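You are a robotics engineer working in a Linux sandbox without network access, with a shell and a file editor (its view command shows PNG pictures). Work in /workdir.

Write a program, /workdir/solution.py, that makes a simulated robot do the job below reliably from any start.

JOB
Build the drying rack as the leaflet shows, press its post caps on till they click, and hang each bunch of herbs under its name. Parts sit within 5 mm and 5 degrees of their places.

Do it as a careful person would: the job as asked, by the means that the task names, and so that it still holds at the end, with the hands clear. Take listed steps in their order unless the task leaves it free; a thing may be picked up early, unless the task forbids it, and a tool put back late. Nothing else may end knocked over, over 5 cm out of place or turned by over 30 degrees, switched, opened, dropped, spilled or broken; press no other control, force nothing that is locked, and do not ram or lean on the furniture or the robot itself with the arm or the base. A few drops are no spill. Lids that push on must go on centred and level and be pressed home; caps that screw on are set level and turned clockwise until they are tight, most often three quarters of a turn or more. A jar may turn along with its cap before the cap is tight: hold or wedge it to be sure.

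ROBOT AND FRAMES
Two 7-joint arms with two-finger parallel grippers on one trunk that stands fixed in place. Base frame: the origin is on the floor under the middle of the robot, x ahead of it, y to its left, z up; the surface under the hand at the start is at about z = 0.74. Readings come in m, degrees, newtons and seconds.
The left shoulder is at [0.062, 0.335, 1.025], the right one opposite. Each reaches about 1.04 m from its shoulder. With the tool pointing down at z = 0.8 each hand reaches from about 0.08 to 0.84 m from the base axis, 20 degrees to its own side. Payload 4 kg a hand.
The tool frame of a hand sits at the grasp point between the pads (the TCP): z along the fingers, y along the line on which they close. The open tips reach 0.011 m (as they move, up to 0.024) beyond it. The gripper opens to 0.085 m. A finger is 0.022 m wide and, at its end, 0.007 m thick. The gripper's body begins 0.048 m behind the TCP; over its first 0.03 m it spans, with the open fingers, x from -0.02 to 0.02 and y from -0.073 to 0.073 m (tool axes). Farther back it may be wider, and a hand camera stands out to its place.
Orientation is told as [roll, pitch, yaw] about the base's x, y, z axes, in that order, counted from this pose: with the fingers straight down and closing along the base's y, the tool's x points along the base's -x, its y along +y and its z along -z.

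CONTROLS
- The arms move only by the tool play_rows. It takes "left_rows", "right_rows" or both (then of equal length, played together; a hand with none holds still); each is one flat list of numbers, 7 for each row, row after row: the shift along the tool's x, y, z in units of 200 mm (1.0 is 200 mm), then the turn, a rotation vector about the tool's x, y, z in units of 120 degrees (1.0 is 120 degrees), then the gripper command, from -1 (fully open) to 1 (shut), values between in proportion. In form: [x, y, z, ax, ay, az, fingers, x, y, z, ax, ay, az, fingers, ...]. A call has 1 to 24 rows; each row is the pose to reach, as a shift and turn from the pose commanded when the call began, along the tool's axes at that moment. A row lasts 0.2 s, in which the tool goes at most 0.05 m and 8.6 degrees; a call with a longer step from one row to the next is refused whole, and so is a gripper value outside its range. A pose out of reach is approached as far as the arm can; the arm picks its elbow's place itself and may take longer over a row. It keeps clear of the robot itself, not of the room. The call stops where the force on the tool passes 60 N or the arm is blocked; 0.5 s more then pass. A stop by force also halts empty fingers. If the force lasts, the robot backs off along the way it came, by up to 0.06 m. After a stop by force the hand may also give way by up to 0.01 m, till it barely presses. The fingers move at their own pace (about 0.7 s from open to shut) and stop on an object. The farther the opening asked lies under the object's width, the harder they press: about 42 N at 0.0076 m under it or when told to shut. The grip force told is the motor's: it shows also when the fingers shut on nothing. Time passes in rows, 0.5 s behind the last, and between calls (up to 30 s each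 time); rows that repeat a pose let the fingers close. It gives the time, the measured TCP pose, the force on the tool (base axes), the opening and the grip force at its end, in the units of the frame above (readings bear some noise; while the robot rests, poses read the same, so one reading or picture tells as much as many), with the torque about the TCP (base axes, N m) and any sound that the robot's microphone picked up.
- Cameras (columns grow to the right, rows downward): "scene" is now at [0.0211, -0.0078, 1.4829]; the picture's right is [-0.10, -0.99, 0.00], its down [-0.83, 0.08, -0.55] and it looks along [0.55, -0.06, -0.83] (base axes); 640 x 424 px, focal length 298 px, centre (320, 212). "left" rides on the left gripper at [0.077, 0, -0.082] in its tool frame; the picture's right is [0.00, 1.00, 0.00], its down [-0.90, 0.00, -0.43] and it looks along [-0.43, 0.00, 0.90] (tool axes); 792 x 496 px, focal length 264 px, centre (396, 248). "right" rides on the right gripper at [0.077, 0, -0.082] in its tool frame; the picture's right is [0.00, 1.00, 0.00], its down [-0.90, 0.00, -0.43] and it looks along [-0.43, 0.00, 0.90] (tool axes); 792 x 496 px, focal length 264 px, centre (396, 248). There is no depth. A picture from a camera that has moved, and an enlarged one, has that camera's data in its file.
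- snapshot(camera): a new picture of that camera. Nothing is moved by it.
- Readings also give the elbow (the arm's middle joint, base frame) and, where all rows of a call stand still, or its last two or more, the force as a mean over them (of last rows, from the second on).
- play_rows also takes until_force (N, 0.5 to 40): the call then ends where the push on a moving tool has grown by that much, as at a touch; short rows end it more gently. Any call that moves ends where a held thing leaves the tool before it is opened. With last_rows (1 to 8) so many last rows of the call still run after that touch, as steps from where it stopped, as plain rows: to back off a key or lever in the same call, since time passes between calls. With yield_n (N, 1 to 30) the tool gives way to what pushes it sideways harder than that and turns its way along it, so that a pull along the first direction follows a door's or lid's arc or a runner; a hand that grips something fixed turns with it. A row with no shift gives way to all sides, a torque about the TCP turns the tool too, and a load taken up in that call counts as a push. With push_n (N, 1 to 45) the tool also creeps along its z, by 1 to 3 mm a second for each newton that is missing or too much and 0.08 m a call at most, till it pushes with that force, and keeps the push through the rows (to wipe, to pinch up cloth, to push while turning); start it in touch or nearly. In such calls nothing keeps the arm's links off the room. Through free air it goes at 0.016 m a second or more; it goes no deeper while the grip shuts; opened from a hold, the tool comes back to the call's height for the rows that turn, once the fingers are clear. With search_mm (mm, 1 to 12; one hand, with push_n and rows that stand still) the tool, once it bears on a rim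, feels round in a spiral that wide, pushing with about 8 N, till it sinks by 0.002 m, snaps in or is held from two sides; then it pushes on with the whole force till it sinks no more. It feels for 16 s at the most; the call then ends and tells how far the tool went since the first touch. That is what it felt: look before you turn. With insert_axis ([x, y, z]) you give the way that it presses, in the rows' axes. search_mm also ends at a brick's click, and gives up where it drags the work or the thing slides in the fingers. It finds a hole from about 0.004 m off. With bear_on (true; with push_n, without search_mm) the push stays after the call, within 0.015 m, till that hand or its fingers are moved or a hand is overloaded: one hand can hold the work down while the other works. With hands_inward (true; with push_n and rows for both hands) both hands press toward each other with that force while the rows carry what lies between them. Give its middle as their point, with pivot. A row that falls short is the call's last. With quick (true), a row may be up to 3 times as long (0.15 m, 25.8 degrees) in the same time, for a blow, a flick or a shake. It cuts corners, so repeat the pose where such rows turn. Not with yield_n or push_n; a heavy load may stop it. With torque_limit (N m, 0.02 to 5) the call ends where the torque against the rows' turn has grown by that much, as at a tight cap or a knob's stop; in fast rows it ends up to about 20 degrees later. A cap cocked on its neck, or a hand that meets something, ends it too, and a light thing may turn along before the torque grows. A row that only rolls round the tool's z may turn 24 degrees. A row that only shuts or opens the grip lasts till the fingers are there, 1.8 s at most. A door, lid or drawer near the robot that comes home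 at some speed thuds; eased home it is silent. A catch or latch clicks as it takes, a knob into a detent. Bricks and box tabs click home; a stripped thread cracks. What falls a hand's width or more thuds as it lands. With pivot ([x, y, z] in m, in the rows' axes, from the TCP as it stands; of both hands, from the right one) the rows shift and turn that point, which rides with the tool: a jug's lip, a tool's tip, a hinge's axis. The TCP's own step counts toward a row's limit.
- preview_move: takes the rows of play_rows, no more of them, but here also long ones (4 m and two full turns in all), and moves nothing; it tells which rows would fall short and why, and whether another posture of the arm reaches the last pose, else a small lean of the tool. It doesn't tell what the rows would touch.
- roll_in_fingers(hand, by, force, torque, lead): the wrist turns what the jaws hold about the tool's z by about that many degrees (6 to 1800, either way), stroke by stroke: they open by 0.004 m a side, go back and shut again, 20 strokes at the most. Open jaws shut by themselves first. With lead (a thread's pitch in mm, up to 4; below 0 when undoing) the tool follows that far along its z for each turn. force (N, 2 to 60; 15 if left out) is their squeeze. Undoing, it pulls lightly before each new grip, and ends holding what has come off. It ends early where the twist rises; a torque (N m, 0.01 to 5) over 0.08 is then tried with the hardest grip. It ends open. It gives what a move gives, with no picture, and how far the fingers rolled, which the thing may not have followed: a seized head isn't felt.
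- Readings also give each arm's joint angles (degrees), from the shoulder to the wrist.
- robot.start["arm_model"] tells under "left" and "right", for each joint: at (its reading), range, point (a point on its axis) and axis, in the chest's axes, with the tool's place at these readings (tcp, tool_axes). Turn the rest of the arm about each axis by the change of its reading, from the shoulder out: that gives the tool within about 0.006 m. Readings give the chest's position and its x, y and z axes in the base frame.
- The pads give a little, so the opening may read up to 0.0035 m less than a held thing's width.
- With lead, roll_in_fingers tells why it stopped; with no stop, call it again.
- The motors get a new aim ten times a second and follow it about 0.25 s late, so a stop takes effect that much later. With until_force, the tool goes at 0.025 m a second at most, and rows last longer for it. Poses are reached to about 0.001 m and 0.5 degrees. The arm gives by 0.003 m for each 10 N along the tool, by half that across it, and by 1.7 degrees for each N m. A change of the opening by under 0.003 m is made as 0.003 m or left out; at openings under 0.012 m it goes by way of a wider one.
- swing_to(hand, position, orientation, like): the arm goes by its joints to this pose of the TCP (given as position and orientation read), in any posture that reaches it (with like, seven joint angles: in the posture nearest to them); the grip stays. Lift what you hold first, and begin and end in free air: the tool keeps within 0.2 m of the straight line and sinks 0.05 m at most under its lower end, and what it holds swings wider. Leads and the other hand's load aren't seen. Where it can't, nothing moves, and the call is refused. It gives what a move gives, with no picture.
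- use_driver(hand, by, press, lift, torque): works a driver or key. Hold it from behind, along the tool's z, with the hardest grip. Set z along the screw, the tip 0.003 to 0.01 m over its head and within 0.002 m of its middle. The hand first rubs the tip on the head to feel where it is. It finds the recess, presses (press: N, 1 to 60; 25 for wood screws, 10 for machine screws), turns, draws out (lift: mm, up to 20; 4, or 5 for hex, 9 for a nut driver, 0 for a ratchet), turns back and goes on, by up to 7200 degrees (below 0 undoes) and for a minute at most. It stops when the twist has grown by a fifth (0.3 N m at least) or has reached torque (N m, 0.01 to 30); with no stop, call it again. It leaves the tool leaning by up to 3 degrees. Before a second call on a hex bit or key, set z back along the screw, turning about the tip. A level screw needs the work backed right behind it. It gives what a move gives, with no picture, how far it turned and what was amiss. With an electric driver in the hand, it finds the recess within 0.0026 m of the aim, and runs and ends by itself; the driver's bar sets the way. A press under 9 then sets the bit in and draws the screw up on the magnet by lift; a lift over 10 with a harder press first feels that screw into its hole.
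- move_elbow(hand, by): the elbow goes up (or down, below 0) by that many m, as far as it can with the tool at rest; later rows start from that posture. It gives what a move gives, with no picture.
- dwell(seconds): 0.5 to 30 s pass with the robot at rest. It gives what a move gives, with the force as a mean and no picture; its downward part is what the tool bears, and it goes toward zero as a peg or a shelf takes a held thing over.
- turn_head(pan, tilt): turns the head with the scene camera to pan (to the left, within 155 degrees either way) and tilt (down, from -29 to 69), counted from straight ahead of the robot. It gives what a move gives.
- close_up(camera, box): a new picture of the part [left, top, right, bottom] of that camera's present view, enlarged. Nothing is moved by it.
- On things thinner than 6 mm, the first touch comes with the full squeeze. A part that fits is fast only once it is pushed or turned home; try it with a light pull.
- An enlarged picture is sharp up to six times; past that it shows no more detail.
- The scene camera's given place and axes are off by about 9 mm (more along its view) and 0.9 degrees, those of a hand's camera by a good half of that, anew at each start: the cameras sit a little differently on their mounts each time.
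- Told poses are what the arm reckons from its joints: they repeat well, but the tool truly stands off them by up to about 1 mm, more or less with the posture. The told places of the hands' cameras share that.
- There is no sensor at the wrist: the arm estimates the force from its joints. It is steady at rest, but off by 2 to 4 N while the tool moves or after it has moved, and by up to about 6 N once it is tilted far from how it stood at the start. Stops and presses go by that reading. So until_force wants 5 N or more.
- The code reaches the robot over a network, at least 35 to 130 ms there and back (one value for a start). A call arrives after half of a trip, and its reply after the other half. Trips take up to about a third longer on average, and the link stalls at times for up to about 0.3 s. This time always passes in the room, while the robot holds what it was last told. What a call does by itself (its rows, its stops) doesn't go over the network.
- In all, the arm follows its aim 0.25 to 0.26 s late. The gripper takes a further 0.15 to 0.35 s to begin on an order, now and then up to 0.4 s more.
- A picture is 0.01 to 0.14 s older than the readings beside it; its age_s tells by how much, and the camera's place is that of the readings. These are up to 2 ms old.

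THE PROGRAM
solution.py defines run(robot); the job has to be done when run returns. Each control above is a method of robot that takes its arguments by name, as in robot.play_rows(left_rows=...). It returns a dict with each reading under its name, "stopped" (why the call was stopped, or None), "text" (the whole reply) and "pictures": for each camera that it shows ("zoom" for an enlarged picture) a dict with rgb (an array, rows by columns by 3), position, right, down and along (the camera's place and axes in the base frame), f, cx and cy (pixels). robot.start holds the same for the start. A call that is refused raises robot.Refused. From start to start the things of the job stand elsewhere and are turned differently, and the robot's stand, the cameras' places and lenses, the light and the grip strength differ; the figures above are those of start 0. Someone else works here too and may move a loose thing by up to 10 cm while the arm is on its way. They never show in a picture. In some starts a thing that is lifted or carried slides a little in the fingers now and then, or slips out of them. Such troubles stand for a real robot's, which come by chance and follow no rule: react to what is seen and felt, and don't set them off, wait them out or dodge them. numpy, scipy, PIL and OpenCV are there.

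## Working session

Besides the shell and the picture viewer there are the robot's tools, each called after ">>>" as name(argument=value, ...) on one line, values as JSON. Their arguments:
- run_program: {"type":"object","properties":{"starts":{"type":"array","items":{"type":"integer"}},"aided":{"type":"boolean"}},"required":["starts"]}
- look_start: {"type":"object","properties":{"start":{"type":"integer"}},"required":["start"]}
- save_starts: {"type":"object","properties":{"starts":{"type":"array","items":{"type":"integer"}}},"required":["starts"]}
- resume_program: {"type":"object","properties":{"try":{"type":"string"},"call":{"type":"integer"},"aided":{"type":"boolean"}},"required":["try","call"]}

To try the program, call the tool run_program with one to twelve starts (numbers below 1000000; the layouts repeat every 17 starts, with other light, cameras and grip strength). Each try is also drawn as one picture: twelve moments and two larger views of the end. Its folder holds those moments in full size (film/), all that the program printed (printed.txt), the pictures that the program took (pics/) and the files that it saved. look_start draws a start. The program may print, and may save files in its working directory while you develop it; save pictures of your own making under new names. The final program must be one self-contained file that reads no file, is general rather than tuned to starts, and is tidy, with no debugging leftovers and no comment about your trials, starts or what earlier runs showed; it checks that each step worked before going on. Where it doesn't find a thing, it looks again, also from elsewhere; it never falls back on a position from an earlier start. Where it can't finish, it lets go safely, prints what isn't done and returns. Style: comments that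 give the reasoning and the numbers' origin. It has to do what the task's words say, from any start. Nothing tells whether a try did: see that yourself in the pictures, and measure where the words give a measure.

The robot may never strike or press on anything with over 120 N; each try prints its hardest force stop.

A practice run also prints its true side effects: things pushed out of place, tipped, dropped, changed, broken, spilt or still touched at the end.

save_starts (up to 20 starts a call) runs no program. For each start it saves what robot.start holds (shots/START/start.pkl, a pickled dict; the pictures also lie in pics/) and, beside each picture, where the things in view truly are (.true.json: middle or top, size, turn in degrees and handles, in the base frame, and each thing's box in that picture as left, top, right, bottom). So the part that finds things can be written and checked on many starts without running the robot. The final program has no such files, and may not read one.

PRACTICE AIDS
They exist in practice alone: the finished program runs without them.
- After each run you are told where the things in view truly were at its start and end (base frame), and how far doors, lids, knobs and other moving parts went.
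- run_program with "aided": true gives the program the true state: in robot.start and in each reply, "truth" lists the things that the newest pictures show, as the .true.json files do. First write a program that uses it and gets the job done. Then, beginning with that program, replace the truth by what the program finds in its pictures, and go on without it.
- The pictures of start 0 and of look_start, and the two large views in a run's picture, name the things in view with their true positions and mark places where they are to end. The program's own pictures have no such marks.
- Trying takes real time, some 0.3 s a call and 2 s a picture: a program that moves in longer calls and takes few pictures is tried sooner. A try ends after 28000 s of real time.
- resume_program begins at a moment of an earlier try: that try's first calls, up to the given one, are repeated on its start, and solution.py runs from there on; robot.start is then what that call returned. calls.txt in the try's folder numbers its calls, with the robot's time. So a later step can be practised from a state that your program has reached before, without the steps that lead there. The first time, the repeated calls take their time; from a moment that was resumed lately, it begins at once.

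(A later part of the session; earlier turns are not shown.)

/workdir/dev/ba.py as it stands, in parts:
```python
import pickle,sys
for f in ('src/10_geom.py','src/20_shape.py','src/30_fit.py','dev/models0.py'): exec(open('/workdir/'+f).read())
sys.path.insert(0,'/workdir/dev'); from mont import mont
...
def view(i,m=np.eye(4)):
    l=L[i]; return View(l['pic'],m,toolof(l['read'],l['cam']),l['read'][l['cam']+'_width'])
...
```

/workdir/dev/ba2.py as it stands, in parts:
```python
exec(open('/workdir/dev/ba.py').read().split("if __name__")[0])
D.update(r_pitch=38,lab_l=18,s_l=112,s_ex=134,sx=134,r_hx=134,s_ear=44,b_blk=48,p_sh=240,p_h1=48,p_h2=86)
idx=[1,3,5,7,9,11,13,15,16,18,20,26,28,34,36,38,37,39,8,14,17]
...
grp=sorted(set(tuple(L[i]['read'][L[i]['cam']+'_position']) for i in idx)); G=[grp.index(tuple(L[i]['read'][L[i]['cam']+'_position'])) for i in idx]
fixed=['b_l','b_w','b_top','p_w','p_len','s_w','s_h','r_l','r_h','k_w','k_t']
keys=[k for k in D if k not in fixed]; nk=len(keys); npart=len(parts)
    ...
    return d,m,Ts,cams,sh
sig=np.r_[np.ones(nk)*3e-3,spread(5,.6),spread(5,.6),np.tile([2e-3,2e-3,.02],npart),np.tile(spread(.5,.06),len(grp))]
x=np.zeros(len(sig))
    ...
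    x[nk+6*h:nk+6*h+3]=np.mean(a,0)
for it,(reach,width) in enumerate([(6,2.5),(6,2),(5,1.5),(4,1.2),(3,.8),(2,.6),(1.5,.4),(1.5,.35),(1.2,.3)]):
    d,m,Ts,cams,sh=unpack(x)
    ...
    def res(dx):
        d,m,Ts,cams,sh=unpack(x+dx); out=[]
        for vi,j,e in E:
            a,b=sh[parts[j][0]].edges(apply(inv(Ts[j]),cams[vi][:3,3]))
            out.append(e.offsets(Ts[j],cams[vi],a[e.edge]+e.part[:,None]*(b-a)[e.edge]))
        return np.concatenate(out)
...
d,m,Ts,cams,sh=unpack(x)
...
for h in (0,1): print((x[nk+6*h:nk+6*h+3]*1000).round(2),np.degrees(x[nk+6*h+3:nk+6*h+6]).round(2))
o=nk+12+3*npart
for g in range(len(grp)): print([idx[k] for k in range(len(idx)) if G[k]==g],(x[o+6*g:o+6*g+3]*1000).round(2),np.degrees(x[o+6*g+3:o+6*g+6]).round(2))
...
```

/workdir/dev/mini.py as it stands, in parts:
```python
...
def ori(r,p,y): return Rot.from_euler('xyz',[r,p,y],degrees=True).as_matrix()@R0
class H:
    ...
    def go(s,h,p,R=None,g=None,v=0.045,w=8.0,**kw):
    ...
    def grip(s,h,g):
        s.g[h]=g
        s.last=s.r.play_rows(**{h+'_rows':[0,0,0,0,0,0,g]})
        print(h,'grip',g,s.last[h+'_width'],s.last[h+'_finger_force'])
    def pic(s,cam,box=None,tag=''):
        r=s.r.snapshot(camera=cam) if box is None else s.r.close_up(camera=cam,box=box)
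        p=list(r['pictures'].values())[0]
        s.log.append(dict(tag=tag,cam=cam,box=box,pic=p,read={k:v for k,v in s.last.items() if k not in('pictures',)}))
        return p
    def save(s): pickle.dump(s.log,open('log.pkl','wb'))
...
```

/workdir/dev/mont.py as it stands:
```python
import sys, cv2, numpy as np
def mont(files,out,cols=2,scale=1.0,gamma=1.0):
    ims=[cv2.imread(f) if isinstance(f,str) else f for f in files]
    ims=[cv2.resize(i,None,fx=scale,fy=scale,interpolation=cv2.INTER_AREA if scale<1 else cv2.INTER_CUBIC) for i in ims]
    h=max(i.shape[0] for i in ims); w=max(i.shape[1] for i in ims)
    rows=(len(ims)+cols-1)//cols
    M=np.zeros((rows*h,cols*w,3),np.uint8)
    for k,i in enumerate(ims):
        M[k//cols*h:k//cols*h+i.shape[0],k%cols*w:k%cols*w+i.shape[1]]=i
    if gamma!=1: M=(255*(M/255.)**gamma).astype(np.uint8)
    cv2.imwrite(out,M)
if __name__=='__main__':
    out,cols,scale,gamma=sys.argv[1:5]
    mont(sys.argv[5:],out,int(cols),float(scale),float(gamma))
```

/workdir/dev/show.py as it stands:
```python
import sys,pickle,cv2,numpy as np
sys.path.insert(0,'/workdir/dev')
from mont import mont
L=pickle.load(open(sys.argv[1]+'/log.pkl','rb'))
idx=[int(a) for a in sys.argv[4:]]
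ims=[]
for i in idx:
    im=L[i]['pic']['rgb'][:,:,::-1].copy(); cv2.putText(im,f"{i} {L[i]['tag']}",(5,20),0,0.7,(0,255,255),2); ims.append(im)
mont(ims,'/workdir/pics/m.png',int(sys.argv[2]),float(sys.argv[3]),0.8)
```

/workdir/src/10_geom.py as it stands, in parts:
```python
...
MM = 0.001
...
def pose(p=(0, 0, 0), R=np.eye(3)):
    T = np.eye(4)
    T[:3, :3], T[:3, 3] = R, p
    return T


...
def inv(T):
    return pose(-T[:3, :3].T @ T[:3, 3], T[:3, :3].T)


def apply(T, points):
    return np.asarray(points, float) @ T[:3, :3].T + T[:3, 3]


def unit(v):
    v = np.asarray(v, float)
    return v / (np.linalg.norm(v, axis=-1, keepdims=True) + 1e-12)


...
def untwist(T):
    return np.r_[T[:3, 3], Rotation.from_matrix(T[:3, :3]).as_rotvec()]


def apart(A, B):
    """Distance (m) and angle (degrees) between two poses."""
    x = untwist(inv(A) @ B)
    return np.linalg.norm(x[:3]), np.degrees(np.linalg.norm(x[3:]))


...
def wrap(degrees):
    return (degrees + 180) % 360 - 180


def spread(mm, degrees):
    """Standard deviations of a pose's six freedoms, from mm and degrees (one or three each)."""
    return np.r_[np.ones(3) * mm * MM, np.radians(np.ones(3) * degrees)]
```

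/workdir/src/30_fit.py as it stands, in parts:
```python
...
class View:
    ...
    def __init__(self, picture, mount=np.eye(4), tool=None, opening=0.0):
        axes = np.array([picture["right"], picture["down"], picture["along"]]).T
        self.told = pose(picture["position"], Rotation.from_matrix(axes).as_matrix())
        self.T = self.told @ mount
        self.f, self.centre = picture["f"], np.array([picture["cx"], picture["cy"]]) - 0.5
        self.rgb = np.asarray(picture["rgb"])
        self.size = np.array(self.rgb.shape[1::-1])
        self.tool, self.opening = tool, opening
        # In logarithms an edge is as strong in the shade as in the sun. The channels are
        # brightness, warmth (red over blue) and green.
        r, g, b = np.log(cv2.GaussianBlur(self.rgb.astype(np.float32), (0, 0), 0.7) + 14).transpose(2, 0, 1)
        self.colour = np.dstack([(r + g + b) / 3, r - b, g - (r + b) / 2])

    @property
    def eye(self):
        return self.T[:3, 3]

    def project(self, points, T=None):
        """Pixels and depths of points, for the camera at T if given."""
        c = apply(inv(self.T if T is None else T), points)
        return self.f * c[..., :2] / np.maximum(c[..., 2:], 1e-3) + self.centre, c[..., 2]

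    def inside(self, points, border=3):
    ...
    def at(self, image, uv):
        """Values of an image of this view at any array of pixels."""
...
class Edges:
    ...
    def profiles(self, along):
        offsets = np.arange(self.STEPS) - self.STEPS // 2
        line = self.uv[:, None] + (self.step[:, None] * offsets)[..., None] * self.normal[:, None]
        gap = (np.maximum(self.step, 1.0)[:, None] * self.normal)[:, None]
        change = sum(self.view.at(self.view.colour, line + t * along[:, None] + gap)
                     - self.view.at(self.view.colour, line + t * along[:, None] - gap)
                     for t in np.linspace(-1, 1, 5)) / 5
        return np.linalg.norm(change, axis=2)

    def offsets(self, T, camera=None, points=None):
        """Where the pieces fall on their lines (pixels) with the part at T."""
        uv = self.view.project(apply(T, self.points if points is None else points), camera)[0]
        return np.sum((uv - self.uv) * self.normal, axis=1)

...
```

View /workdir/pics/m.png

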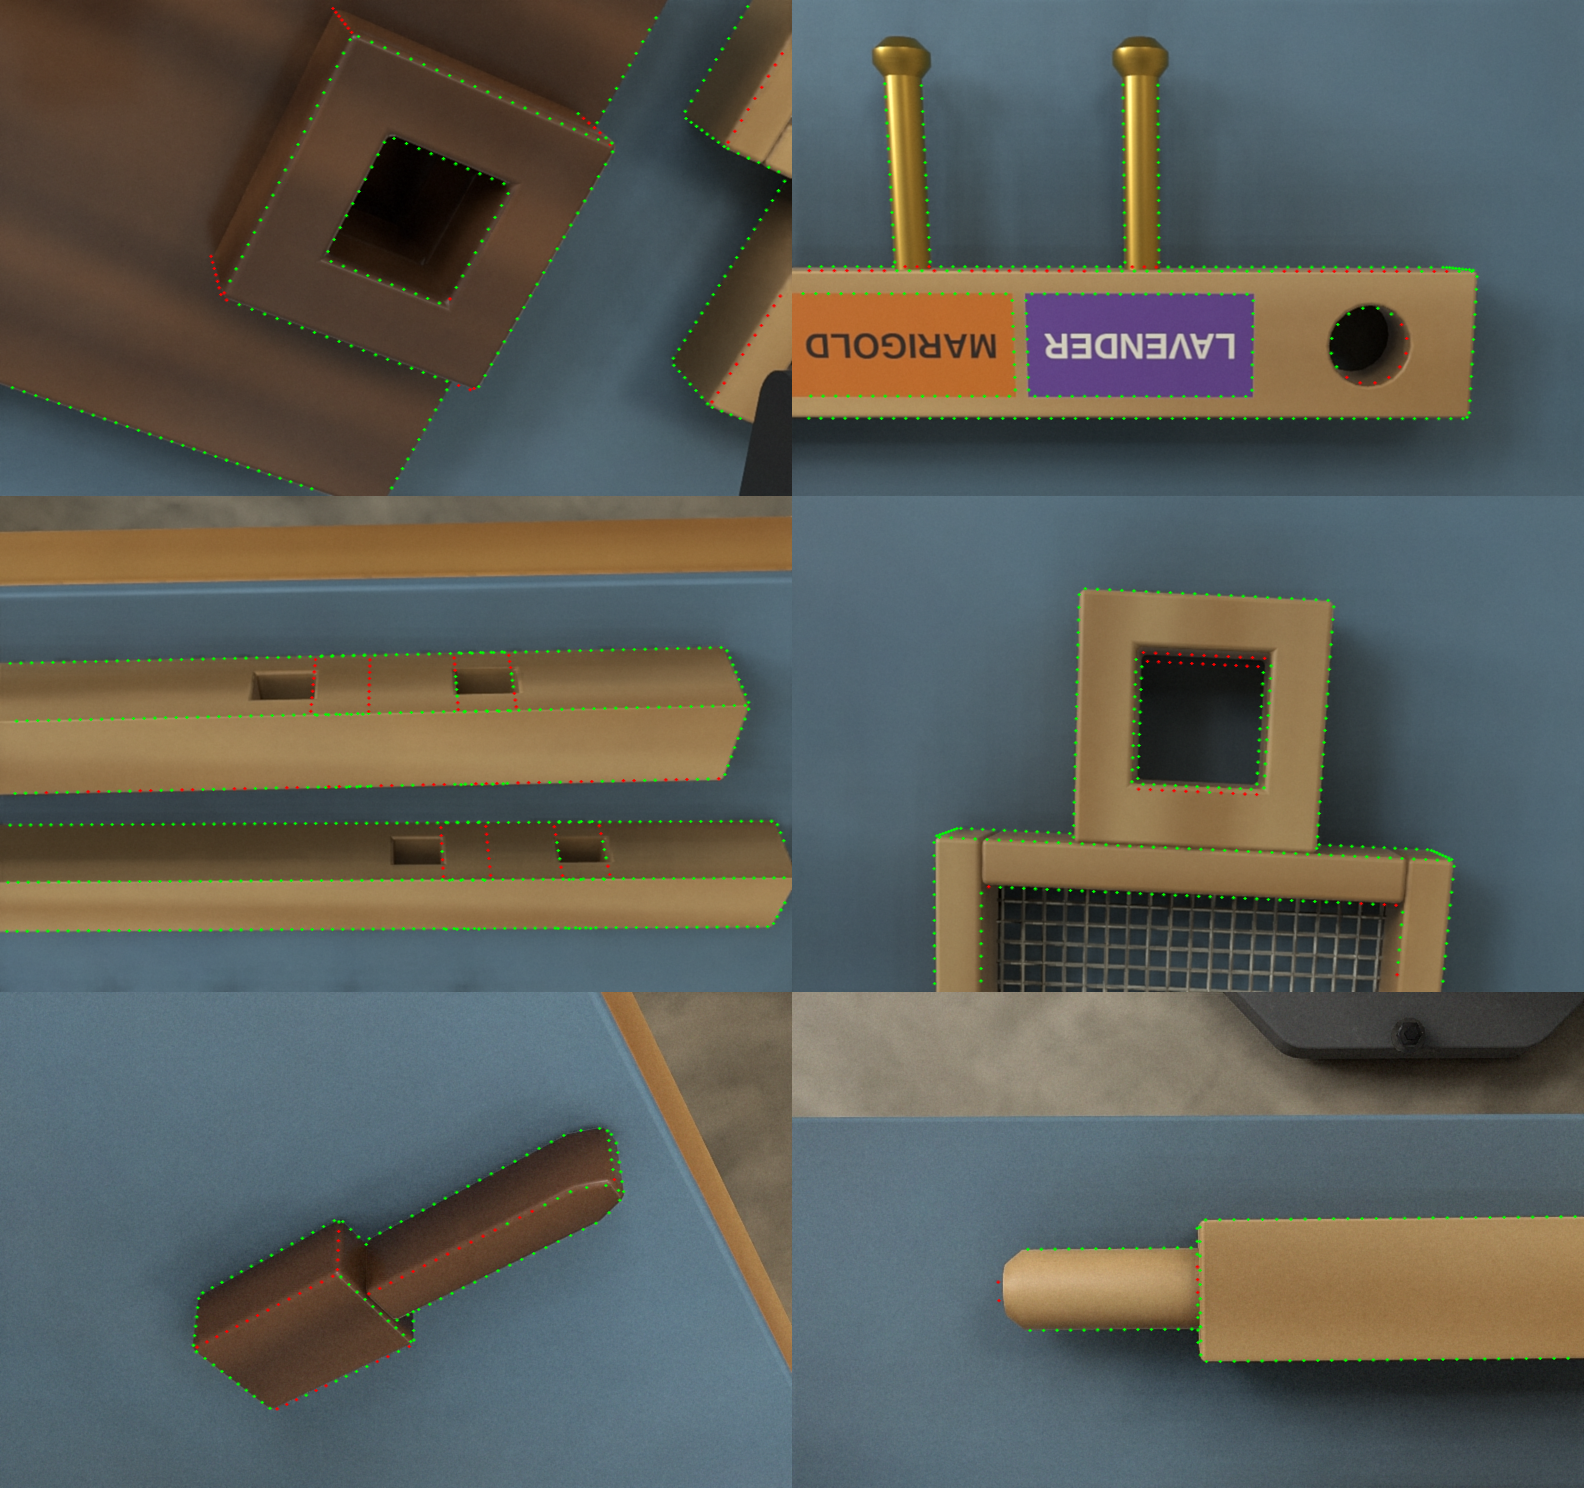

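```bash
cd /workdir; python3 - <<'EOF'
s=open('dev/ba2.py').read()
s=s.replace("D.update(r_pitch=38,lab_l=18,s_l=112,s_ex=134,sx=134,r_hx=134,s_ear=44,b_blk=48,p_sh=240,p_h1=48,p_h2=86)","D.update(r_pitch=39,lab_l=18.4,s_l=114,s_ex=135,sx=135,r_hx=135,s_ear=42,b_blk=44,p_sh=240,p_h1=52,p_h2=94,b_h=18,s_eh=16,k_hl=29,k_sl=42,k_tap=5,k_tw=1.5)")
s=s.replace("np.tile(spread(.5,.06),len(grp))]","np.tile(spread(.5,.06),len(grp)),np.tile([.02,.02,.01],2)]")
s=s.replace("out.append(e.offsets(Ts[j],cams[vi],a[e.edge]+e.part[:,None]*(b-a)[e.edge]))",
"""P=apply(inv(cams[vi])@Ts[j],a[e.edge]+e.part[:,None]*(b-a)[e.edge]); n=P[:,:2]/P[:,2:]; k=(x+dx)[-6:][3*hands[vi]:3*hands[vi]+3]; r2=(n**2).sum(1,keepdims=True)
            uv=n*(1+k[0]+k[1]*r2+k[2]*r2**2)*e.view.f+e.view.centre
            out.append(np.sum((uv-e.uv)*e.normal,1))""")
s=s.replace("[(6,2.5),(6,2),(5,1.5),(4,1.2),(3,.8),(2,.6),(1.5,.4),(1.5,.35),(1.2,.3)]","[(6,2),(4,1.2),(3,.8),(2,.6),(1.5,.4),(1.5,.35),(1.5,.3)]")
s=s.replace("o=nk+12+3*npart","print('lens',x[-6:].round(4));o=nk+12+3*npart")
s=s.replace("sig=np.r_[np.ones(nk)*3e-3","sig=np.r_[np.ones(nk)*1e-3")
s=s.replace("for it,(reach","x[nk:nk+12]=np.r_[untwist(pickle.load(open('/workdir/dev/ba.pkl','rb'))[1][0]),untwist(pickle.load(open('/workdir/dev/ba.pkl','rb'))[1][1])]\nfor it,(reach")
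open('dev/ba3.py','w').write(s)
EOF
python3 dev/ba3.py
```

```text
0 11324 0.9850759448957965 0.7282183587829517
1 11294 0.962192314503276 0.6410246946704623
2 11287 0.9064410383627182 0.5634255839912986
3 11293 0.8604445231559373 0.5043983864662661
4 11292 0.8184555437477861 0.43058053139891544
5 11309 0.8064373507825625 0.4111159224090022
6 11307 0.8012735473600424 0.3913193743913045
{'b_l': 160.0, 'b_w': 55.0, 'b_h': 18.43, 'sx': 134.28, 'b_blk': 43.54, 'b_hole': 20.33, 'b_top': 34.0, 'p_w': 10.0, 'p_sh': 240.51, 'p_len': 270.0, 'p_r': 6.07, 'p_h1': 52.05, 'p_h2': 93.87, 'p_hw': 3.92, 'p_hh': 6.15, 's_l': 112.9, 's_w': 45.0, 's_bar': 8.28, 's_h': 16.0, 's_ear': 42.09, 's_hole': 22.27, 's_eh': 15.67, 's_ex': 134.71, 'r_l': 152.0, 'r_w': 12.21, 'r_h': 18.0, 'r_hole': 6.24, 'r_hx': 134.86, 'r_pitch': 38.97, 'r_pz': 9.17, 'r_pz2': 9.13, 'r_pr': 2.87, 'r_pl': 43.0, 'lab_l': 18.39, 'lab_w': 8.37, 'k_w': 10.0, 'k_hl': 28.88, 'k_t': 12.0, 'k_sw': 3.83, 'k_sl': 41.62, 'k_tap': 4.61, 'k_tw': 1.34}
[-0.23  2.67  9.2 ] [-0.23 -0.23  0.89]
[-2.04 -6.74  0.75] [0.03 0.16 0.42]
lens [-0.0024  0.0003 -0.0001  0.0004 -0.     -0.    ]
[15, 16, 14] [0.02 0.38 0.32] [-0.04 -0.01 -0.02]
[28] [-0.19  0.23 -0.39] [-0.   -0.01  0.  ]
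[34] [0.18 0.06 0.34] [-0.01 -0.   -0.01]
[26] [ 0.16  0.17 -0.23] [-0.01  0.01 -0.  ]
[18, 17] [-0.25 -0.15 -0.47] [0.04 0.01 0.02]
[13] [ 0.11 -0.22 -0.18] [-0.01 -0.   -0.04]
[36] [-0.02 -0.04  0.15] [0.03 0.03 0.  ]
[5] [-0.07 -0.35 -0.01] [-0.04  0.02  0.01]
[7] [-0.34 -0.08  0.19] [-0.05 -0.01 -0.01]
[20] [-0.22  0.74  0.02] [0.03 0.02 0.04]
[3] [0.2  0.04 0.33] [-0.02 -0.02  0.  ]
[1] [0.2  0.12 0.38] [-0.   -0.    0.01]
[39] [-0.01 -0.28  0.09] [-0.02 -0.02  0.  ]
[38, 37] [-0.14 -0.21  0.04] [ 0.01 -0.    0.01]
[11] [ 0.17 -0.14 -0.37] [ 0.04  0.01 -0.01]
[9, 8] [ 0.17 -0.31 -0.12] [ 0.04 -0.02  0.  ]
```

```bash
cd /workdir; python3 - <<'EOF'
s=open('src/30_fit.py').read()
a=s.index("        # In logarithms an edge"); b=s.index("    @property\n    def eye")
s=s[:a]+"        self.smooth = cv2.GaussianBlur(self.rgb.astype(np.float32), (0, 0), 0.7)\n\n"+s[b:]
a=s.index("        change = sum(self.view.at"); b=s.index("    def offsets")
s=s[:a]+'''        ahead, behind = (sum(self.view.at(self.view.smooth, line + t * along[:, None] + side)
                             for t in np.linspace(-1, 1, 5)) / 5 for side in (gap, -gap))
        # Taken relative to the light about it, an edge is as strong in the shade as in the sun.
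        r, g, b = ((ahead - behind) / (ahead.mean(1, keepdims=True) + 14)).transpose(2, 0, 1)
        return np.sqrt(((r + g + b) / 3) ** 2 + (r - b) ** 2 + (g - (r + b) / 2) ** 2)

'''+s[b:]
open('src/30_fit.py','w').write(s)
s=open('dev/ba3.py').read()
s=s.replace("np.tile([.02,.02,.01],2)","np.tile([1e-5,1e-5,1e-5],2)")
s=s.replace("fixed=['b_l','b_w','b_top','p_w','p_len','s_w','s_h','r_l','r_h','k_w','k_t']","fixed=['sx','s_ex','r_hx','p_len','r_h','b_top']")
open('dev/ba3.py','w').write(s)
EOF
python3 dev/ba3.py | head -12
```

```text
0 11321 0.9850719901068811 0.6164881179520502
1 11311 0.9675537087790647 0.5162099246360377
2 11305 0.9388766032728881 0.43799140282300236
3 11301 0.9082382090080524 0.3824817820514968
4 11307 0.8828159547183161 0.32940488986246835
5 11306 0.8811250663364585 0.3174860337637243
6 11308 0.8784931022285107 0.30620159146873227
{'b_l': 160.54, 'b_w': 55.04, 'b_h': 18.83, 'sx': 135.0, 'b_blk': 43.6, 'b_hole': 20.52, 'b_top': 34.0, 'p_w': 10.15, 'p_sh': 240.76, 'p_len': 270.0, 'p_r': 6.05, 'p_h1': 51.87, 'p_h2': 94.0, 'p_hw': 4.46, 'p_hh': 6.3, 's_l': 113.13, 's_w': 45.14, 's_bar': 8.22, 's_h': 15.4, 's_ear': 42.14, 's_hole': 22.44, 's_eh': 15.38, 's_ex': 135.0, 'r_l': 152.18, 'r_w': 12.11, 'r_h': 18.0, 'r_hole': 6.5, 'r_hx': 135.0, 'r_pitch': 39.05, 'r_pz': 8.99, 'r_pz2': 9.04, 'r_pr': 2.85, 'r_pl': 43.0, 'lab_l': 18.5, 'lab_w': 8.46, 'k_w': 9.96, 'k_hl': 29.2, 'k_t': 11.13, 'k_sw': 3.97, 'k_sl': 41.65, 'k_tap': 4.75, 'k_tw': 1.64}
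[-0.1   2.36  8.15] [-0.29 -0.26  0.86]
[-2.52 -6.78  0.2 ] [0.02 0.16 0.41]
lens [-0.  0.  0.  0.  0.  0.]
[15, 16, 14] [-0.17  0.28 -0.05] [-0.02 -0.01 -0.02]
```

```bash
cd /workdir; cat > src/40_kin.py <<'EOF'
# ---------------------------------------------------------------- kinematics

class Chain:
    """One arm's joints, from robot.start["arm_model"]. Joint angles are in degrees, and all
    methods work on many postures at once."""

    def __init__(self, model, chest):
        self.rest = np.array(model["at"])
        self.low, self.high = np.array(model["range"]).T
        self.points = apply(chest, model["point"])
        self.axes = unit(np.array(model["axis"]) @ chest[:3, :3].T)
        self.tool = chest @ pose(model["tcp"], Rotation.from_matrix(np.array(model["tool_axes"]).T).as_matrix())
        self.cross = np.array([np.cross(np.eye(3), a) for a in self.axes])

    def forward(self, q):
        """Tool poses, and each joint's point and axis."""
        q = np.radians(np.atleast_2d(q) - self.rest)
        R, t = np.tile(np.eye(3), (len(q), 1, 1)), np.zeros((len(q), 3))
        points, axes = np.zeros((2, len(q), 7, 3))
        for j, K in enumerate(self.cross):
            points[:, j], axes[:, j] = R @ self.points[j] + t, R @ self.axes[j]
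            R = R @ (np.eye(3) + np.sin(q[:, j, None, None]) * K + (1 - np.cos(q[:, j, None, None])) * (K @ K))
            t = points[:, j] - R @ self.points[j]
        T = np.tile(np.eye(4), (len(q), 1, 1))
        T[:, :3, :3], T[:, :3, 3] = R @ self.tool[:3, :3], R @ self.tool[:3, 3] + t
        return T, points, axes

    def solve(self, targets, q, steps=12):
        """Damped least squares from the postures q. Returns postures, and which of them arrive."""
        q = np.array(np.atleast_2d(q), float)
        targets = np.broadcast_to(targets, (len(q), 4, 4))
        lever = np.r_[1, 1, 1, 0.3, 0.3, 0.3]  # a turn counts at the hand's length
        for step in range(steps + 1):
            T, points, axes = self.forward(q)
            spin = Rotation.from_matrix(targets[:, :3, :3] @ T[:, :3, :3].transpose(0, 2, 1)).as_rotvec()
            error = np.hstack([targets[:, :3, 3] - T[:, :3, 3], spin]) * lever
            size = np.linalg.norm(error, axis=1)
            if step == steps or size.max() < 0.1 * MM:
                return q, size < 1 * MM
            J = np.concatenate([np.cross(axes, T[:, None, :3, 3] - points), axes], axis=2) * lever
            damping = (1e-4 + 0.1 * size ** 2)[:, None, None] * np.eye(6)
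            q += np.degrees(J @ np.linalg.solve(J.transpose(0, 2, 1) @ J + damping, error[..., None]))[..., 0]
            q = wrap(q)

    def strain(self, q):
        """How awkward postures are: near a joint's stop, arm stretched, wrist straight, or
        elbow low. Infinite within 4 degrees of a stop."""
        q = np.atleast_2d(q)
        room = np.minimum(q - self.low, self.high - q)
        elbow = self.forward(q)[1][:, 3]
        cost = np.sum(np.maximum(0, 1 - room / (30, 30, 30, 20, 30, 25, 25)) ** 2, axis=1) * 3
        cost += np.maximum(0, 1 - q[:, 3] / 45) ** 2 * 6 + np.maximum(0, 1 - np.abs(q[:, 5]) / 25) ** 2
        cost += ((self.points[1, 2] + 0.42 - elbow[:, 2]) / 0.3) ** 2
        cost += (np.maximum(0, 0.25 - elbow[:, 1] * np.sign(self.points[1, 1])) / 0.15) ** 2
        return np.where(room.min(1) > 4, cost, np.inf)

    def postures(self, target):
        """All kinds of postures that reach a pose, the easiest first."""
        shoulder, wrist = self.points[1], apply(target, apply(inv(self.tool), self.points[5]))
        span = np.linalg.norm(np.diff(self.points[[1, 3, 5]], axis=0), axis=1).sum()
        if np.linalg.norm(wrist - shoulder) > span:
            return np.zeros((0, 7))
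        seeds = np.random.default_rng(0).uniform((-150, 0, -120, 30, -150, -100, -170), (150, 90, 120, 130, 150, 100, 170), (70, 7))
        seeds[:, 0] = seeds[:, 0] * 0.6
        q, arrived = self.solve(target, seeds, 25)
        q = q[arrived]
        cost = self.strain(q) if len(q) else np.zeros(0)
        return q[np.argsort(cost)[:np.isfinite(cost).sum()]]


EOF
cat > dev/t_kin.py <<'EOF'
import pickle,time
for f in ('src/10_geom.py','src/40_kin.py'): exec(open('/workdir/'+f).read())
s=pickle.load(open('/workdir/shots/3/start.pkl','rb'))
chest=pose(s['chest position'],np.array(s['chest axes']).T)
C={h:Chain(s['arm_model'][h],chest) for h in('left','right')}
L=pickle.load(open('/workdir/runs/004_start3/log.pkl','rb'))
R0=np.diag([-1.,1,-1])
def toolof(r,h): return pose(r[h+'_position'],Rotation.from_euler('xyz',r[h+'_orientation'],degrees=True).as_matrix()@R0)
np.set_printoptions(suppress=True,precision=1,linewidth=150)
for l in L[:40:3]:
    h=l['cam']; r=l['read']; T=toolof(r,h); t=time.time(); Q=C[h].postures(T)
    print(h,np.array(apart(C[h].forward(r[h+'_joint angles'])[0][0],T))*[1000,1],np.array(r[h+'_joint angles']),C[h].strain(r[h+'_joint angles']),len(Q),Q[0],C[h].strain(Q[0]),round(time.time()-t,3))
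EOF
python3 dev/t_kin.py
cat src/10_geom.py src/40_kin.py dev/mini.py - > solution.py <<'EOF'
def run(robot):
    s=robot.start; h=H(robot)
    chest=pose(s['chest position'],np.array(s['chest axes']).T)
    C={k:Chain(s['arm_model'][k],chest) for k in('left','right')}
    def swing(k,p,rpy,n=0):
        T=pose(p,ori(*rpy)); q=C[k].postures(T)[n]
        try:
            h.last=robot.swing_to(hand=k,position=list(map(float,p)),orientation=list(map(float,rpy)),like=[float(a) for a in q])
            print('swing',q.round(1),h.last[k+'_joint angles'],h.last[k+'_position'],h.last[k+'_orientation'],h.last['time'],h.last['stopped'], h.last['text'][:150].split('time')[0])
        except robot.Refused as e: print('refused',q.round(1),e)
    swing('right',[0.35,-0.6,1.05],(0,0,90))
    swing('left',[0.45,0.0,1.25],(0,-90,-90))
    h.last=robot.turn_head(pan=0,tilt=25)
    h.pic('scene',[160,100,480,312],'hand')
    swing('left',[0.45,0.0,1.25],(90,0,0))
    h.pic('scene',[160,100,480,312],'hand')
    swing('left',[0.45,0.0,1.1],(0,0,90))
    h.pic('scene',[160,100,480,312],'hand')
    h.last=robot.turn_head(pan=0,tilt=69)
    h.pic('scene',None,'hand')
    swing('left',[0.671,0.088,0.9],(0,0,177))
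    h.go('left',[0.671,0.088,0.785],None,-0.5)
    h.go('left',[0.671,0.088,0.785],None,-0.5)
    h.grip('left',1)
    r=robot.dwell(seconds=1); print(r['left_wrist_force'],r['left_wrist_torque'])
    h.go('left',[0.671,0.088,0.825],None,v=0.01)
    r=robot.dwell(seconds=1); print(r['left_wrist_force'],r['left_wrist_torque'])
    h.last=robot.turn_head(pan=0,tilt=50)
    h.pic('scene',[220,130,420,262],'lift')
    h.go('left',[0.661,0.088,0.785],None,v=0.01)
    h.grip('left',-0.5)
    h.go('left',[0.661,0.088,0.9])
    h.save()
EOF
```

```text
left [0.2 0.1] [ 22.7  52.8 -28.   39.7  15.6  98.6 139.3] [0.7] 48 [ 25.2  51.6 -19.   40.    8.9  97.9 142.2] [0.6] 0.01
left [0.7 0. ] [ 16.6  40.8 -19.4  67.3   2.4  73.5  87.8] [0.1] 56 [ 20.6  39.8 -11.2  67.6  -3.2  73.5  91.7] [0.1] 0.007Traceback (most recent call last):
  File "/workdir/dev/t_kin.py", line 12, in <module>
    print(h,np.array(apart(C[h].forward(r[h+'_joint angles'])[0][0],T))*[1000,1],np.array(r[h+'_joint angles']),C[h].strain(r[h+'_joint angles']),len(Q),Q[0],C[h].strain(Q[0]),round(time.time()-t,3))
                                                                                                                                                         ~^^^
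IndexError: index 0 is out of bounds for axis 0 with size 0
```

>>> run_program(starts=[3])

```text
start 3: the program crashed; ended at 18 s after 4 calls; force stops 0; side effects: none; picture: runs/005_start3/film.png
truly, at the start (base frame, m): rack base middle [0.664, -0.047, 0.757], turned -93.0 degrees; rack post middle [0.371, -0.065, 0.75], turned 90.0 degrees; drying screen middle [0.537, 0.189, 0.748], turned -3.0 degrees; wooden key middle [0.585, -0.451, 0.746], turned 104.0 degrees; wooden key middle [0.486, -0.57, 0.746], turned 142.0 degrees; rack post middle [0.421, -0.037, 0.75], turned 89.0 degrees; drying screen middle [0.629, 0.324, 0.748], turned 1.0 degrees; wooden key middle [0.636, -0.586, 0.746], turned -19.0 degrees; wooden key middle [0.387, -0.496, 0.746], turned 96.0 degrees; lavender bunch middle [0.628, -0.331, 0.752], turned -88.0 degrees; marigold bunch middle [0.444, -0.268, 0.752], turned -85.0 degrees; mint bunch middle [0.641, -0.397, 0.752], turned -88.0 degrees; rose bunch middle [0.492, -0.395, 0.752], turned -85.0 degrees; chamomile bunch middle [0.689, -0.244, 0.752], turned -91.0 degrees; cornflower bunch middle [0.473, -0.336, 0.752], turned -89.0 degrees; peg rail middle [0.517, -0.076, 0.749], turned -91.0 degrees
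truly, at the end (base frame, m): rack base middle [0.664, -0.047, 0.757], turned -93.0 degrees; rack post middle [0.371, -0.065, 0.75], turned 90.0 degrees; drying screen middle [0.537, 0.189, 0.748], turned -3.0 degrees; wooden key middle [0.585, -0.451, 0.746], turned 104.0 degrees; wooden key middle [0.486, -0.57, 0.746], turned 142.0 degrees; rack post middle [0.421, -0.037, 0.75], turned 89.0 degrees; drying screen middle [0.629, 0.324, 0.748], turned 1.0 degrees; wooden key middle [0.636, -0.586, 0.746], turned -19.0 degrees; wooden key middle [0.387, -0.496, 0.746], turned 96.0 degrees; lavender bunch middle [0.628, -0.331, 0.752], turned -88.0 degrees; marigold bunch middle [0.444, -0.268, 0.752], turned -85.0 degrees; mint bunch middle [0.641, -0.397, 0.752], turned -88.0 degrees; rose bunch middle [0.492, -0.395, 0.752], turned -85.0 degrees; chamomile bunch middle [0.689, -0.244, 0.752], turned -91.0 degrees; cornflower bunch middle [0.473, -0.336, 0.752], turned -89.0 degrees; peg rail middle [0.517, -0.076, 0.749], turned -91.0 degrees
swing [-39.3  12.4   4.9  91.6  -1.1  76.  -45.7] [-37.4, 12.3, 7.3, 91.7, -1.7, 76.0, -45.2] [0.3497, -0.5998, 1.0502] [-0.1, -0.1, 89.8] 5.6 None 
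swing [  7.6  17.8   6.1 106.2 -92.5  89.5 -56.1] [5.8, 17.9, 3.7, 106.2, -92.2, 88.8, -56.0] [0.4495, -0.0004, 1.2501] [166.1, -90.0, 103.9] 16.3 None 
Traceback (most recent call last):
  File "solution.py", line 201, in run
    swing('left',[0.45,0.0,1.25],(90,0,0))
    ~~~~~^^^^^^^^^^^^^^^^^^^^^^^^^^^^^^^^^
  File "solution.py", line 192, in swing
    T=pose(p,ori(*rpy)); q=C[k].postures(T)[n]
                           ~~~~~~~~~~~~~~~~^^^
IndexError: index 0 is out of bounds for axis 0 with size 0
```

```bash
cd /workdir; sed -i "s/swing('left',\[0.45,0.0,1.25\],(90,0,0))/swing('left',[0.45,0.0,1.25],(-90,0,0))/" solution.py
```

```text
(no output)
```

>>> run_program(starts=[3])

```text
start 3: the program ran to its end; ended at 55 s after 22 calls; force stops 0; side effects: none; picture: runs/006_start3/film.png
truly, at the start (base frame, m): rack base middle [0.664, -0.047, 0.757], turned -93.0 degrees; rack post middle [0.371, -0.065, 0.75], turned 90.0 degrees; drying screen middle [0.537, 0.189, 0.748], turned -3.0 degrees; wooden key middle [0.585, -0.451, 0.746], turned 104.0 degrees; wooden key middle [0.486, -0.57, 0.746], turned 142.0 degrees; rack post middle [0.421, -0.037, 0.75], turned 89.0 degrees; drying screen middle [0.629, 0.324, 0.748], turned 1.0 degrees; wooden key middle [0.636, -0.586, 0.746], turned -19.0 degrees; wooden key middle [0.387, -0.496, 0.746], turned 96.0 degrees; lavender bunch middle [0.628, -0.331, 0.752], turned -88.0 degrees; marigold bunch middle [0.444, -0.268, 0.752], turned -85.0 degrees; mint bunch middle [0.641, -0.397, 0.752], turned -88.0 degrees; rose bunch middle [0.492, -0.395, 0.752], turned -85.0 degrees; chamomile bunch middle [0.689, -0.244, 0.752], turned -91.0 degrees; cornflower bunch middle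 [0.473, -0.336, 0.752], turned -89.0 degrees; peg rail middle [0.517, -0.076, 0.749], turned -91.0 degrees
truly, at the end (base frame, m): rack base middle [0.657, -0.046, 0.757], turned -92.0 degrees; rack post middle [0.371, -0.065, 0.75], turned 90.0 degrees; drying screen middle [0.537, 0.189, 0.748], turned -3.0 degrees; wooden key middle [0.585, -0.451, 0.746], turned 104.0 degrees; wooden key middle [0.486, -0.57, 0.746], turned 142.0 degrees; rack post middle [0.421, -0.037, 0.75], turned 89.0 degrees; drying screen middle [0.629, 0.324, 0.748], turned 1.0 degrees; wooden key middle [0.636, -0.586, 0.746], turned -19.0 degrees; wooden key middle [0.387, -0.496, 0.746], turned 96.0 degrees; lavender bunch middle [0.628, -0.331, 0.752], turned -88.0 degrees; marigold bunch middle [0.444, -0.268, 0.752], turned -85.0 degrees; mint bunch middle [0.641, -0.397, 0.752], turned -88.0 degrees; rose bunch middle [0.492, -0.395, 0.752], turned -85.0 degrees; chamomile bunch middle [0.689, -0.244, 0.752], turned -91.0 degrees; cornflower bunch middle [0.473, -0.336, 0.752], turned -89.0 degrees; peg rail middle [0.517, -0.076, 0.749], turned -91.0 degrees
swing [-39.3  12.4   4.9  91.6  -1.1  76.  -45.7] [-37.4, 12.3, 7.3, 91.7, -1.7, 76.0, -45.2] [0.3497, -0.5998, 1.0502] [-0.1, -0.1, 89.8] 5.6 None 
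swing [  7.6  17.8   6.1 106.2 -92.5  89.5 -56.1] [5.6, 17.8, 3.6, 106.4, -92.4, 88.8, -55.8] [0.45, 0.0001, 1.25] [161.9, -89.9, 108.3] 16.3 None 
swing [   4.8   17.9    2.5  106.1  -92.    88.4 -146.1] [4.1, 17.8, 1.7, 106.1, -91.8, 88.0, -146.1] [0.4502, -0.0, 1.25] [-89.9, 0.0, 0.1] 23.2 None 
swing [ 28.8  29.6 -22.   59.2  10.7  93.   42.4] [28.5, 29.5, -22.5, 59.4, 10.9, 92.8, 42.4] [0.4498, 0.0, 1.1004] [-0.1, 0.1, 89.9] 33.5 None 
swing [ 14.6  57.3 -21.7  43.5  18.3  81.5 -26.5] [15.1, 57.4, -20.1, 43.1, 17.0, 81.7, -25.9] [0.6713, 0.0885, 0.8999] [-0.1, -0.1, 177.1] 39.6 None 
left go [0.671 0.088 0.785] -> [0.6708, 0.0878, 0.7848] [-0.1, -0.2, 177.1] None [0.4, -0.2, 0.9] 0.0644 [14.3, 63.6, -20.0, 51.7, 19.4, 67.5, -28.2] t 41.0 []
left go [0.671 0.088 0.785] -> [0.6709, 0.0875, 0.7855] [-0.1, -0.1, 177.1] None [0.3, -0.1, 0.9] 0.0644 [14.3, 63.6, -20.0, 51.7, 19.4, 67.5, -28.2] t 42.0 []
left grip 1 0.044 26.4
[0.3, -0.2, 1.0] [0.07, 0.08, 0.29]
left go [0.671 0.088 0.825] -> [0.6707, 0.0881, 0.8246] [0.0, 0.0, 177.0] None [0.3, -1.3, -5.8] 0.0444 [14.3, 60.8, -20.2, 50.2, 18.6, 71.5, -27.5] t 47.1 []
[-0.8, -0.5, -3.7] [0.43, 0.05, 0.08]
left go [0.661 0.088 0.785] -> [0.6631, 0.0886, 0.7906] [0.3, 0.2, 177.9] None [0.9, 1.7, 3.9] 0.044 [14.0, 61.7, -19.5, 54.9, 18.6, 65.7, -29.2] t 51.9 []
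left grip -0.5 0.064 0.1
left go [0.661 0.088 0.9  ] -> [0.6599, 0.087, 0.8945] [-0.2, 0.1, 177.0] None [0.1, 0.4, 0.2] 0.0636 [15.1, 55.5, -19.8, 48.1, 16.7, 78.6, -27.0] t 55.4 []
```

```bash
cd /workdir; python3 dev/show.py runs/006_start3 3 1 0 1 2 3 4
```

```text
(no output)
```

View /workdir/pics/m.png

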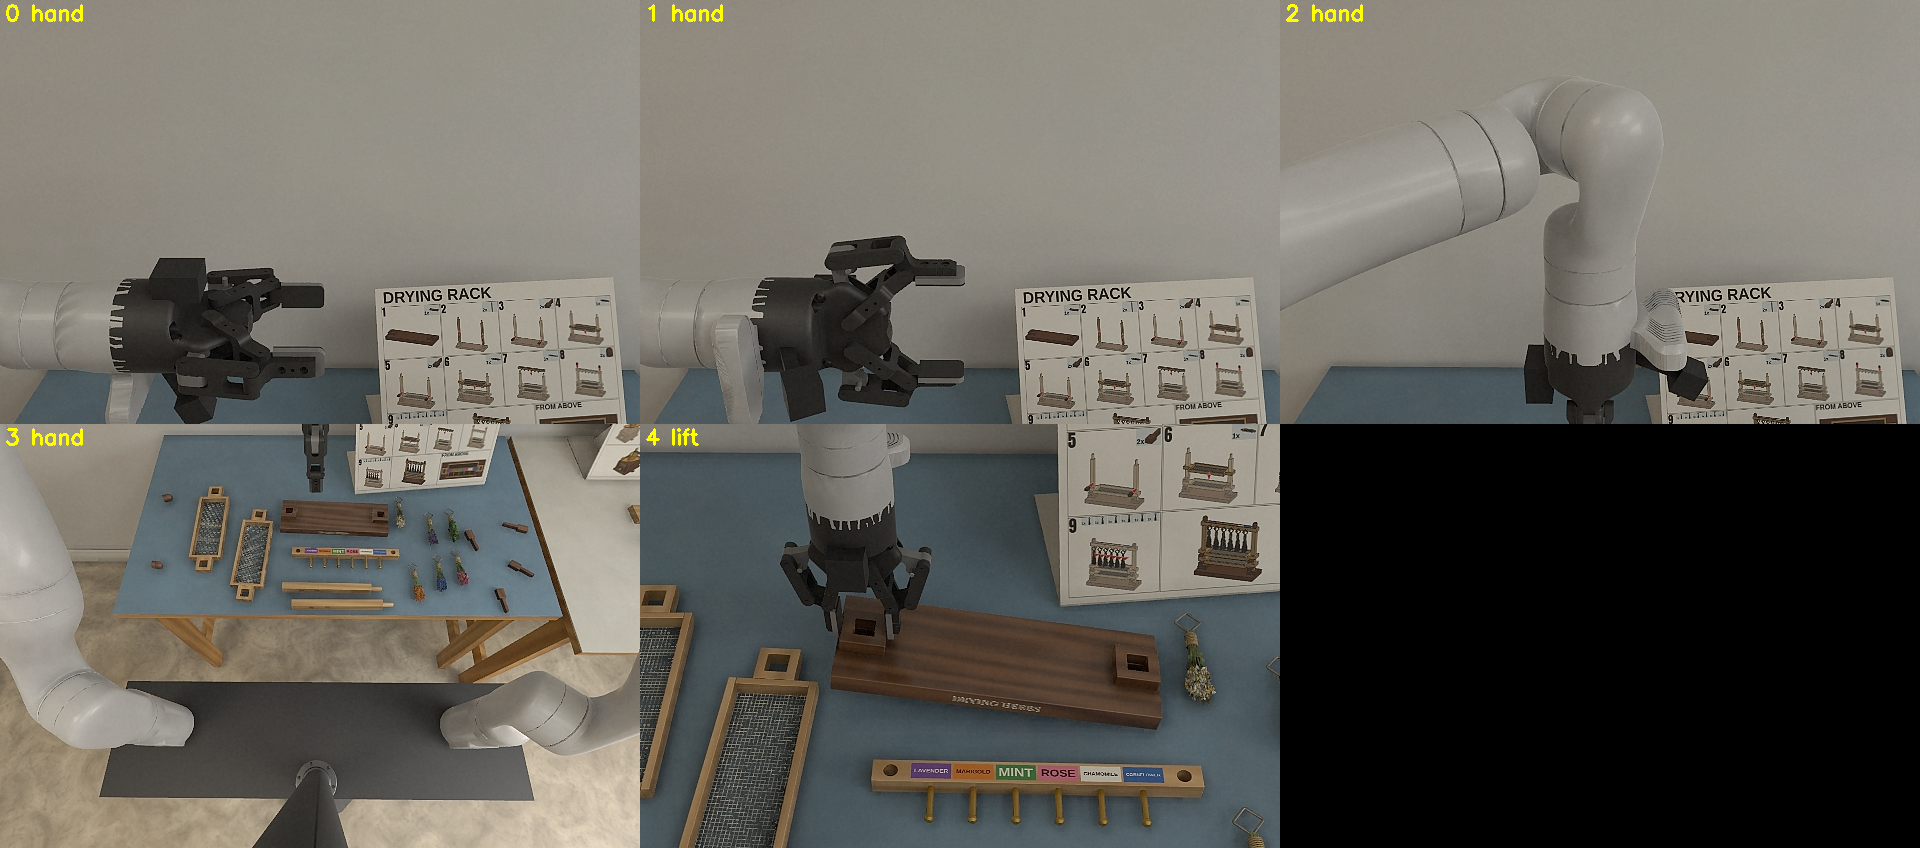

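>>> save_starts(starts=[17,18,19,20,21,22,23,24,25,26,27,28,29,30,31,32,33,34,35,36])

```text
shots/17: start.pkl, pics/000_scene.true.json, pics/000_right.true.json, pics/000_left.true.json
shots/18: start.pkl, pics/000_scene.true.json, pics/000_right.true.json, pics/000_left.true.json
shots/19: start.pkl, pics/000_scene.true.json, pics/000_right.true.json, pics/000_left.true.json
shots/20: start.pkl, pics/000_scene.true.json, pics/000_right.true.json, pics/000_left.true.json
shots/21: start.pkl, pics/000_scene.true.json, pics/000_right.true.json, pics/000_left.true.json
shots/22: start.pkl, pics/000_scene.true.json, pics/000_right.true.json, pics/000_left.true.json
shots/23: start.pkl, pics/000_scene.true.json, pics/000_right.true.json, pics/000_left.true.json
shots/24: start.pkl, pics/000_scene.true.json, pics/000_right.true.json, pics/000_left.true.json
shots/25: start.pkl, pics/000_scene.true.json, pics/000_right.true.json, pics/000_left.true.json
shots/26: start.pkl, pics/000_scene.true.json, pics/000_right.true.json, pics/000_left.true.json
shots/27: start.pkl, pics/000_scene.true.json, pics/000_right.true.json, pics/000_left.true.json
shots/28: start.pkl, pics/000_scene.true.json, pics/000_right.true.json, pics/000_left.true.json
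shots/29: start.pkl, pics/000_scene.true.json, pics/000_right.true.json, pics/000_left.true.json
shots/30: start.pkl, pics/000_scene.true.json, pics/000_right.true.json, pics/000_left.true.json
shots/31: start.pkl, pics/000_scene.true.json, pics/000_right.true.json, pics/000_left.true.json
shots/32: start.pkl, pics/000_scene.true.json, pics/000_right.true.json, pics/000_left.true.json
shots/33: start.pkl, pics/000_scene.true.json, pics/000_right.true.json, pics/000_left.true.json
shots/34: start.pkl, pics/000_scene.true.json, pics/000_right.true.json, pics/000_left.true.json
shots/35: start.pkl, pics/000_scene.true.json, pics/000_right.true.json, pics/000_left.true.json
shots/36: start.pkl, pics/000_scene.true.json, pics/000_right.true.json, pics/000_left.true.json
```

```bash
cd /workdir; python3 - <<'EOF'
import pickle, numpy as np, cv2, sys
sys.path.insert(0,'dev'); from mont import mont
res=[]
for i in range(37):
    s=pickle.load(open(f'shots/{i}/start.pkl','rb'))
    for c in ('left','right'):
        im=s['pictures'][c]['rgb'].astype(np.float32); im=cv2.GaussianBlur(im,(0,0),1)
        l=np.log(im+14); w=l[...,0]-l[...,2]; g=l[...,1]-(l[...,0]+l[...,2])/2
        m=(w<0.0)&(im.mean(2)>45); m[330:]=False
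        res.append((np.percentile(w[m],97)-np.percentile(w[m],10),i,c,np.percentile(w[m],[5,50,95]).round(2),np.percentile(g[m],[5,50,95]).round(2),np.percentile(im.mean(2)[m],[5,50,95]).round(0),m.mean().round(2)))
res.sort(key=lambda r:-r[3][1])
for r in res[:6]+res[-3:]: print(r[1:])
res2=sorted(res,key=lambda r:-r[5][2]/r[5][0])
for r in res2[:6]: print(r[1:])
pick=[r[1:3] for r in res[:3]+res2[:5]+res[-1:]]
mont([pickle.load(open(f'shots/{i}/start.pkl','rb'))['pictures'][c]['rgb'][:,:,::-1].copy() for i,c in pick],'pics/m.png',3,0.7)
EOF
```

```text
(0, 'right', array([-0.14, -0.1 , -0.04]), array([0.04, 0.05, 0.07]), array([ 64., 104., 134.]), np.float64(0.32))
(21, 'right', array([-0.45, -0.13, -0.05]), array([0.04, 0.06, 0.08]), array([ 82., 151., 241.]), np.float64(0.46))
(9, 'left', array([-0.2 , -0.14, -0.05]), array([0.03, 0.05, 0.06]), array([ 68., 121., 163.]), np.float64(0.39))
(11, 'left', array([-0.19, -0.15, -0.08]), array([0.03, 0.04, 0.06]), array([ 59.,  91., 126.]), np.float64(0.27))
(28, 'left', array([-0.21, -0.16, -0.07]), array([0.04, 0.05, 0.07]), array([ 68., 105., 139.]), np.float64(0.33))
(5, 'left', array([-0.25, -0.17, -0.09]), array([0.03, 0.05, 0.06]), array([ 77., 121., 145.]), np.float64(0.17))
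(18, 'right', array([-0.39, -0.35, -0.  ]), array([0.01, 0.03, 0.05]), array([ 70., 105., 179.]), np.float64(0.47))
(36, 'left', array([-0.4 , -0.36, -0.05]), array([0.01, 0.03, 0.05]), array([ 60.,  98., 137.]), np.float64(0.41))
(29, 'right', array([-0.43, -0.38, -0.04]), array([-0.01,  0.02,  0.04]), array([ 69., 119., 215.]), np.float64(0.36))
(31, 'right', array([-0.39, -0.32, -0.01]), array([0.02, 0.05, 0.06]), array([ 76., 145., 237.]), np.float64(0.38))
(29, 'right', array([-0.43, -0.38, -0.04]), array([-0.01,  0.02,  0.04]), array([ 69., 119., 215.]), np.float64(0.36))
(21, 'right', array([-0.45, -0.13, -0.05]), array([0.04, 0.06, 0.08]), array([ 82., 151., 241.]), np.float64(0.46))
(18, 'right', array([-0.39, -0.35, -0.  ]), array([0.01, 0.03, 0.05]), array([ 70., 105., 179.]), np.float64(0.47))
(2, 'left', array([-0.3 , -0.26, -0.06]), array([-0.  ,  0.02,  0.04]), array([ 55.,  92., 137.]), np.float64(0.4))
(26, 'left', array([-0.32, -0.25, -0.06]), array([0.  , 0.02, 0.04]), array([ 73., 123., 181.]), np.float64(0.43))
```

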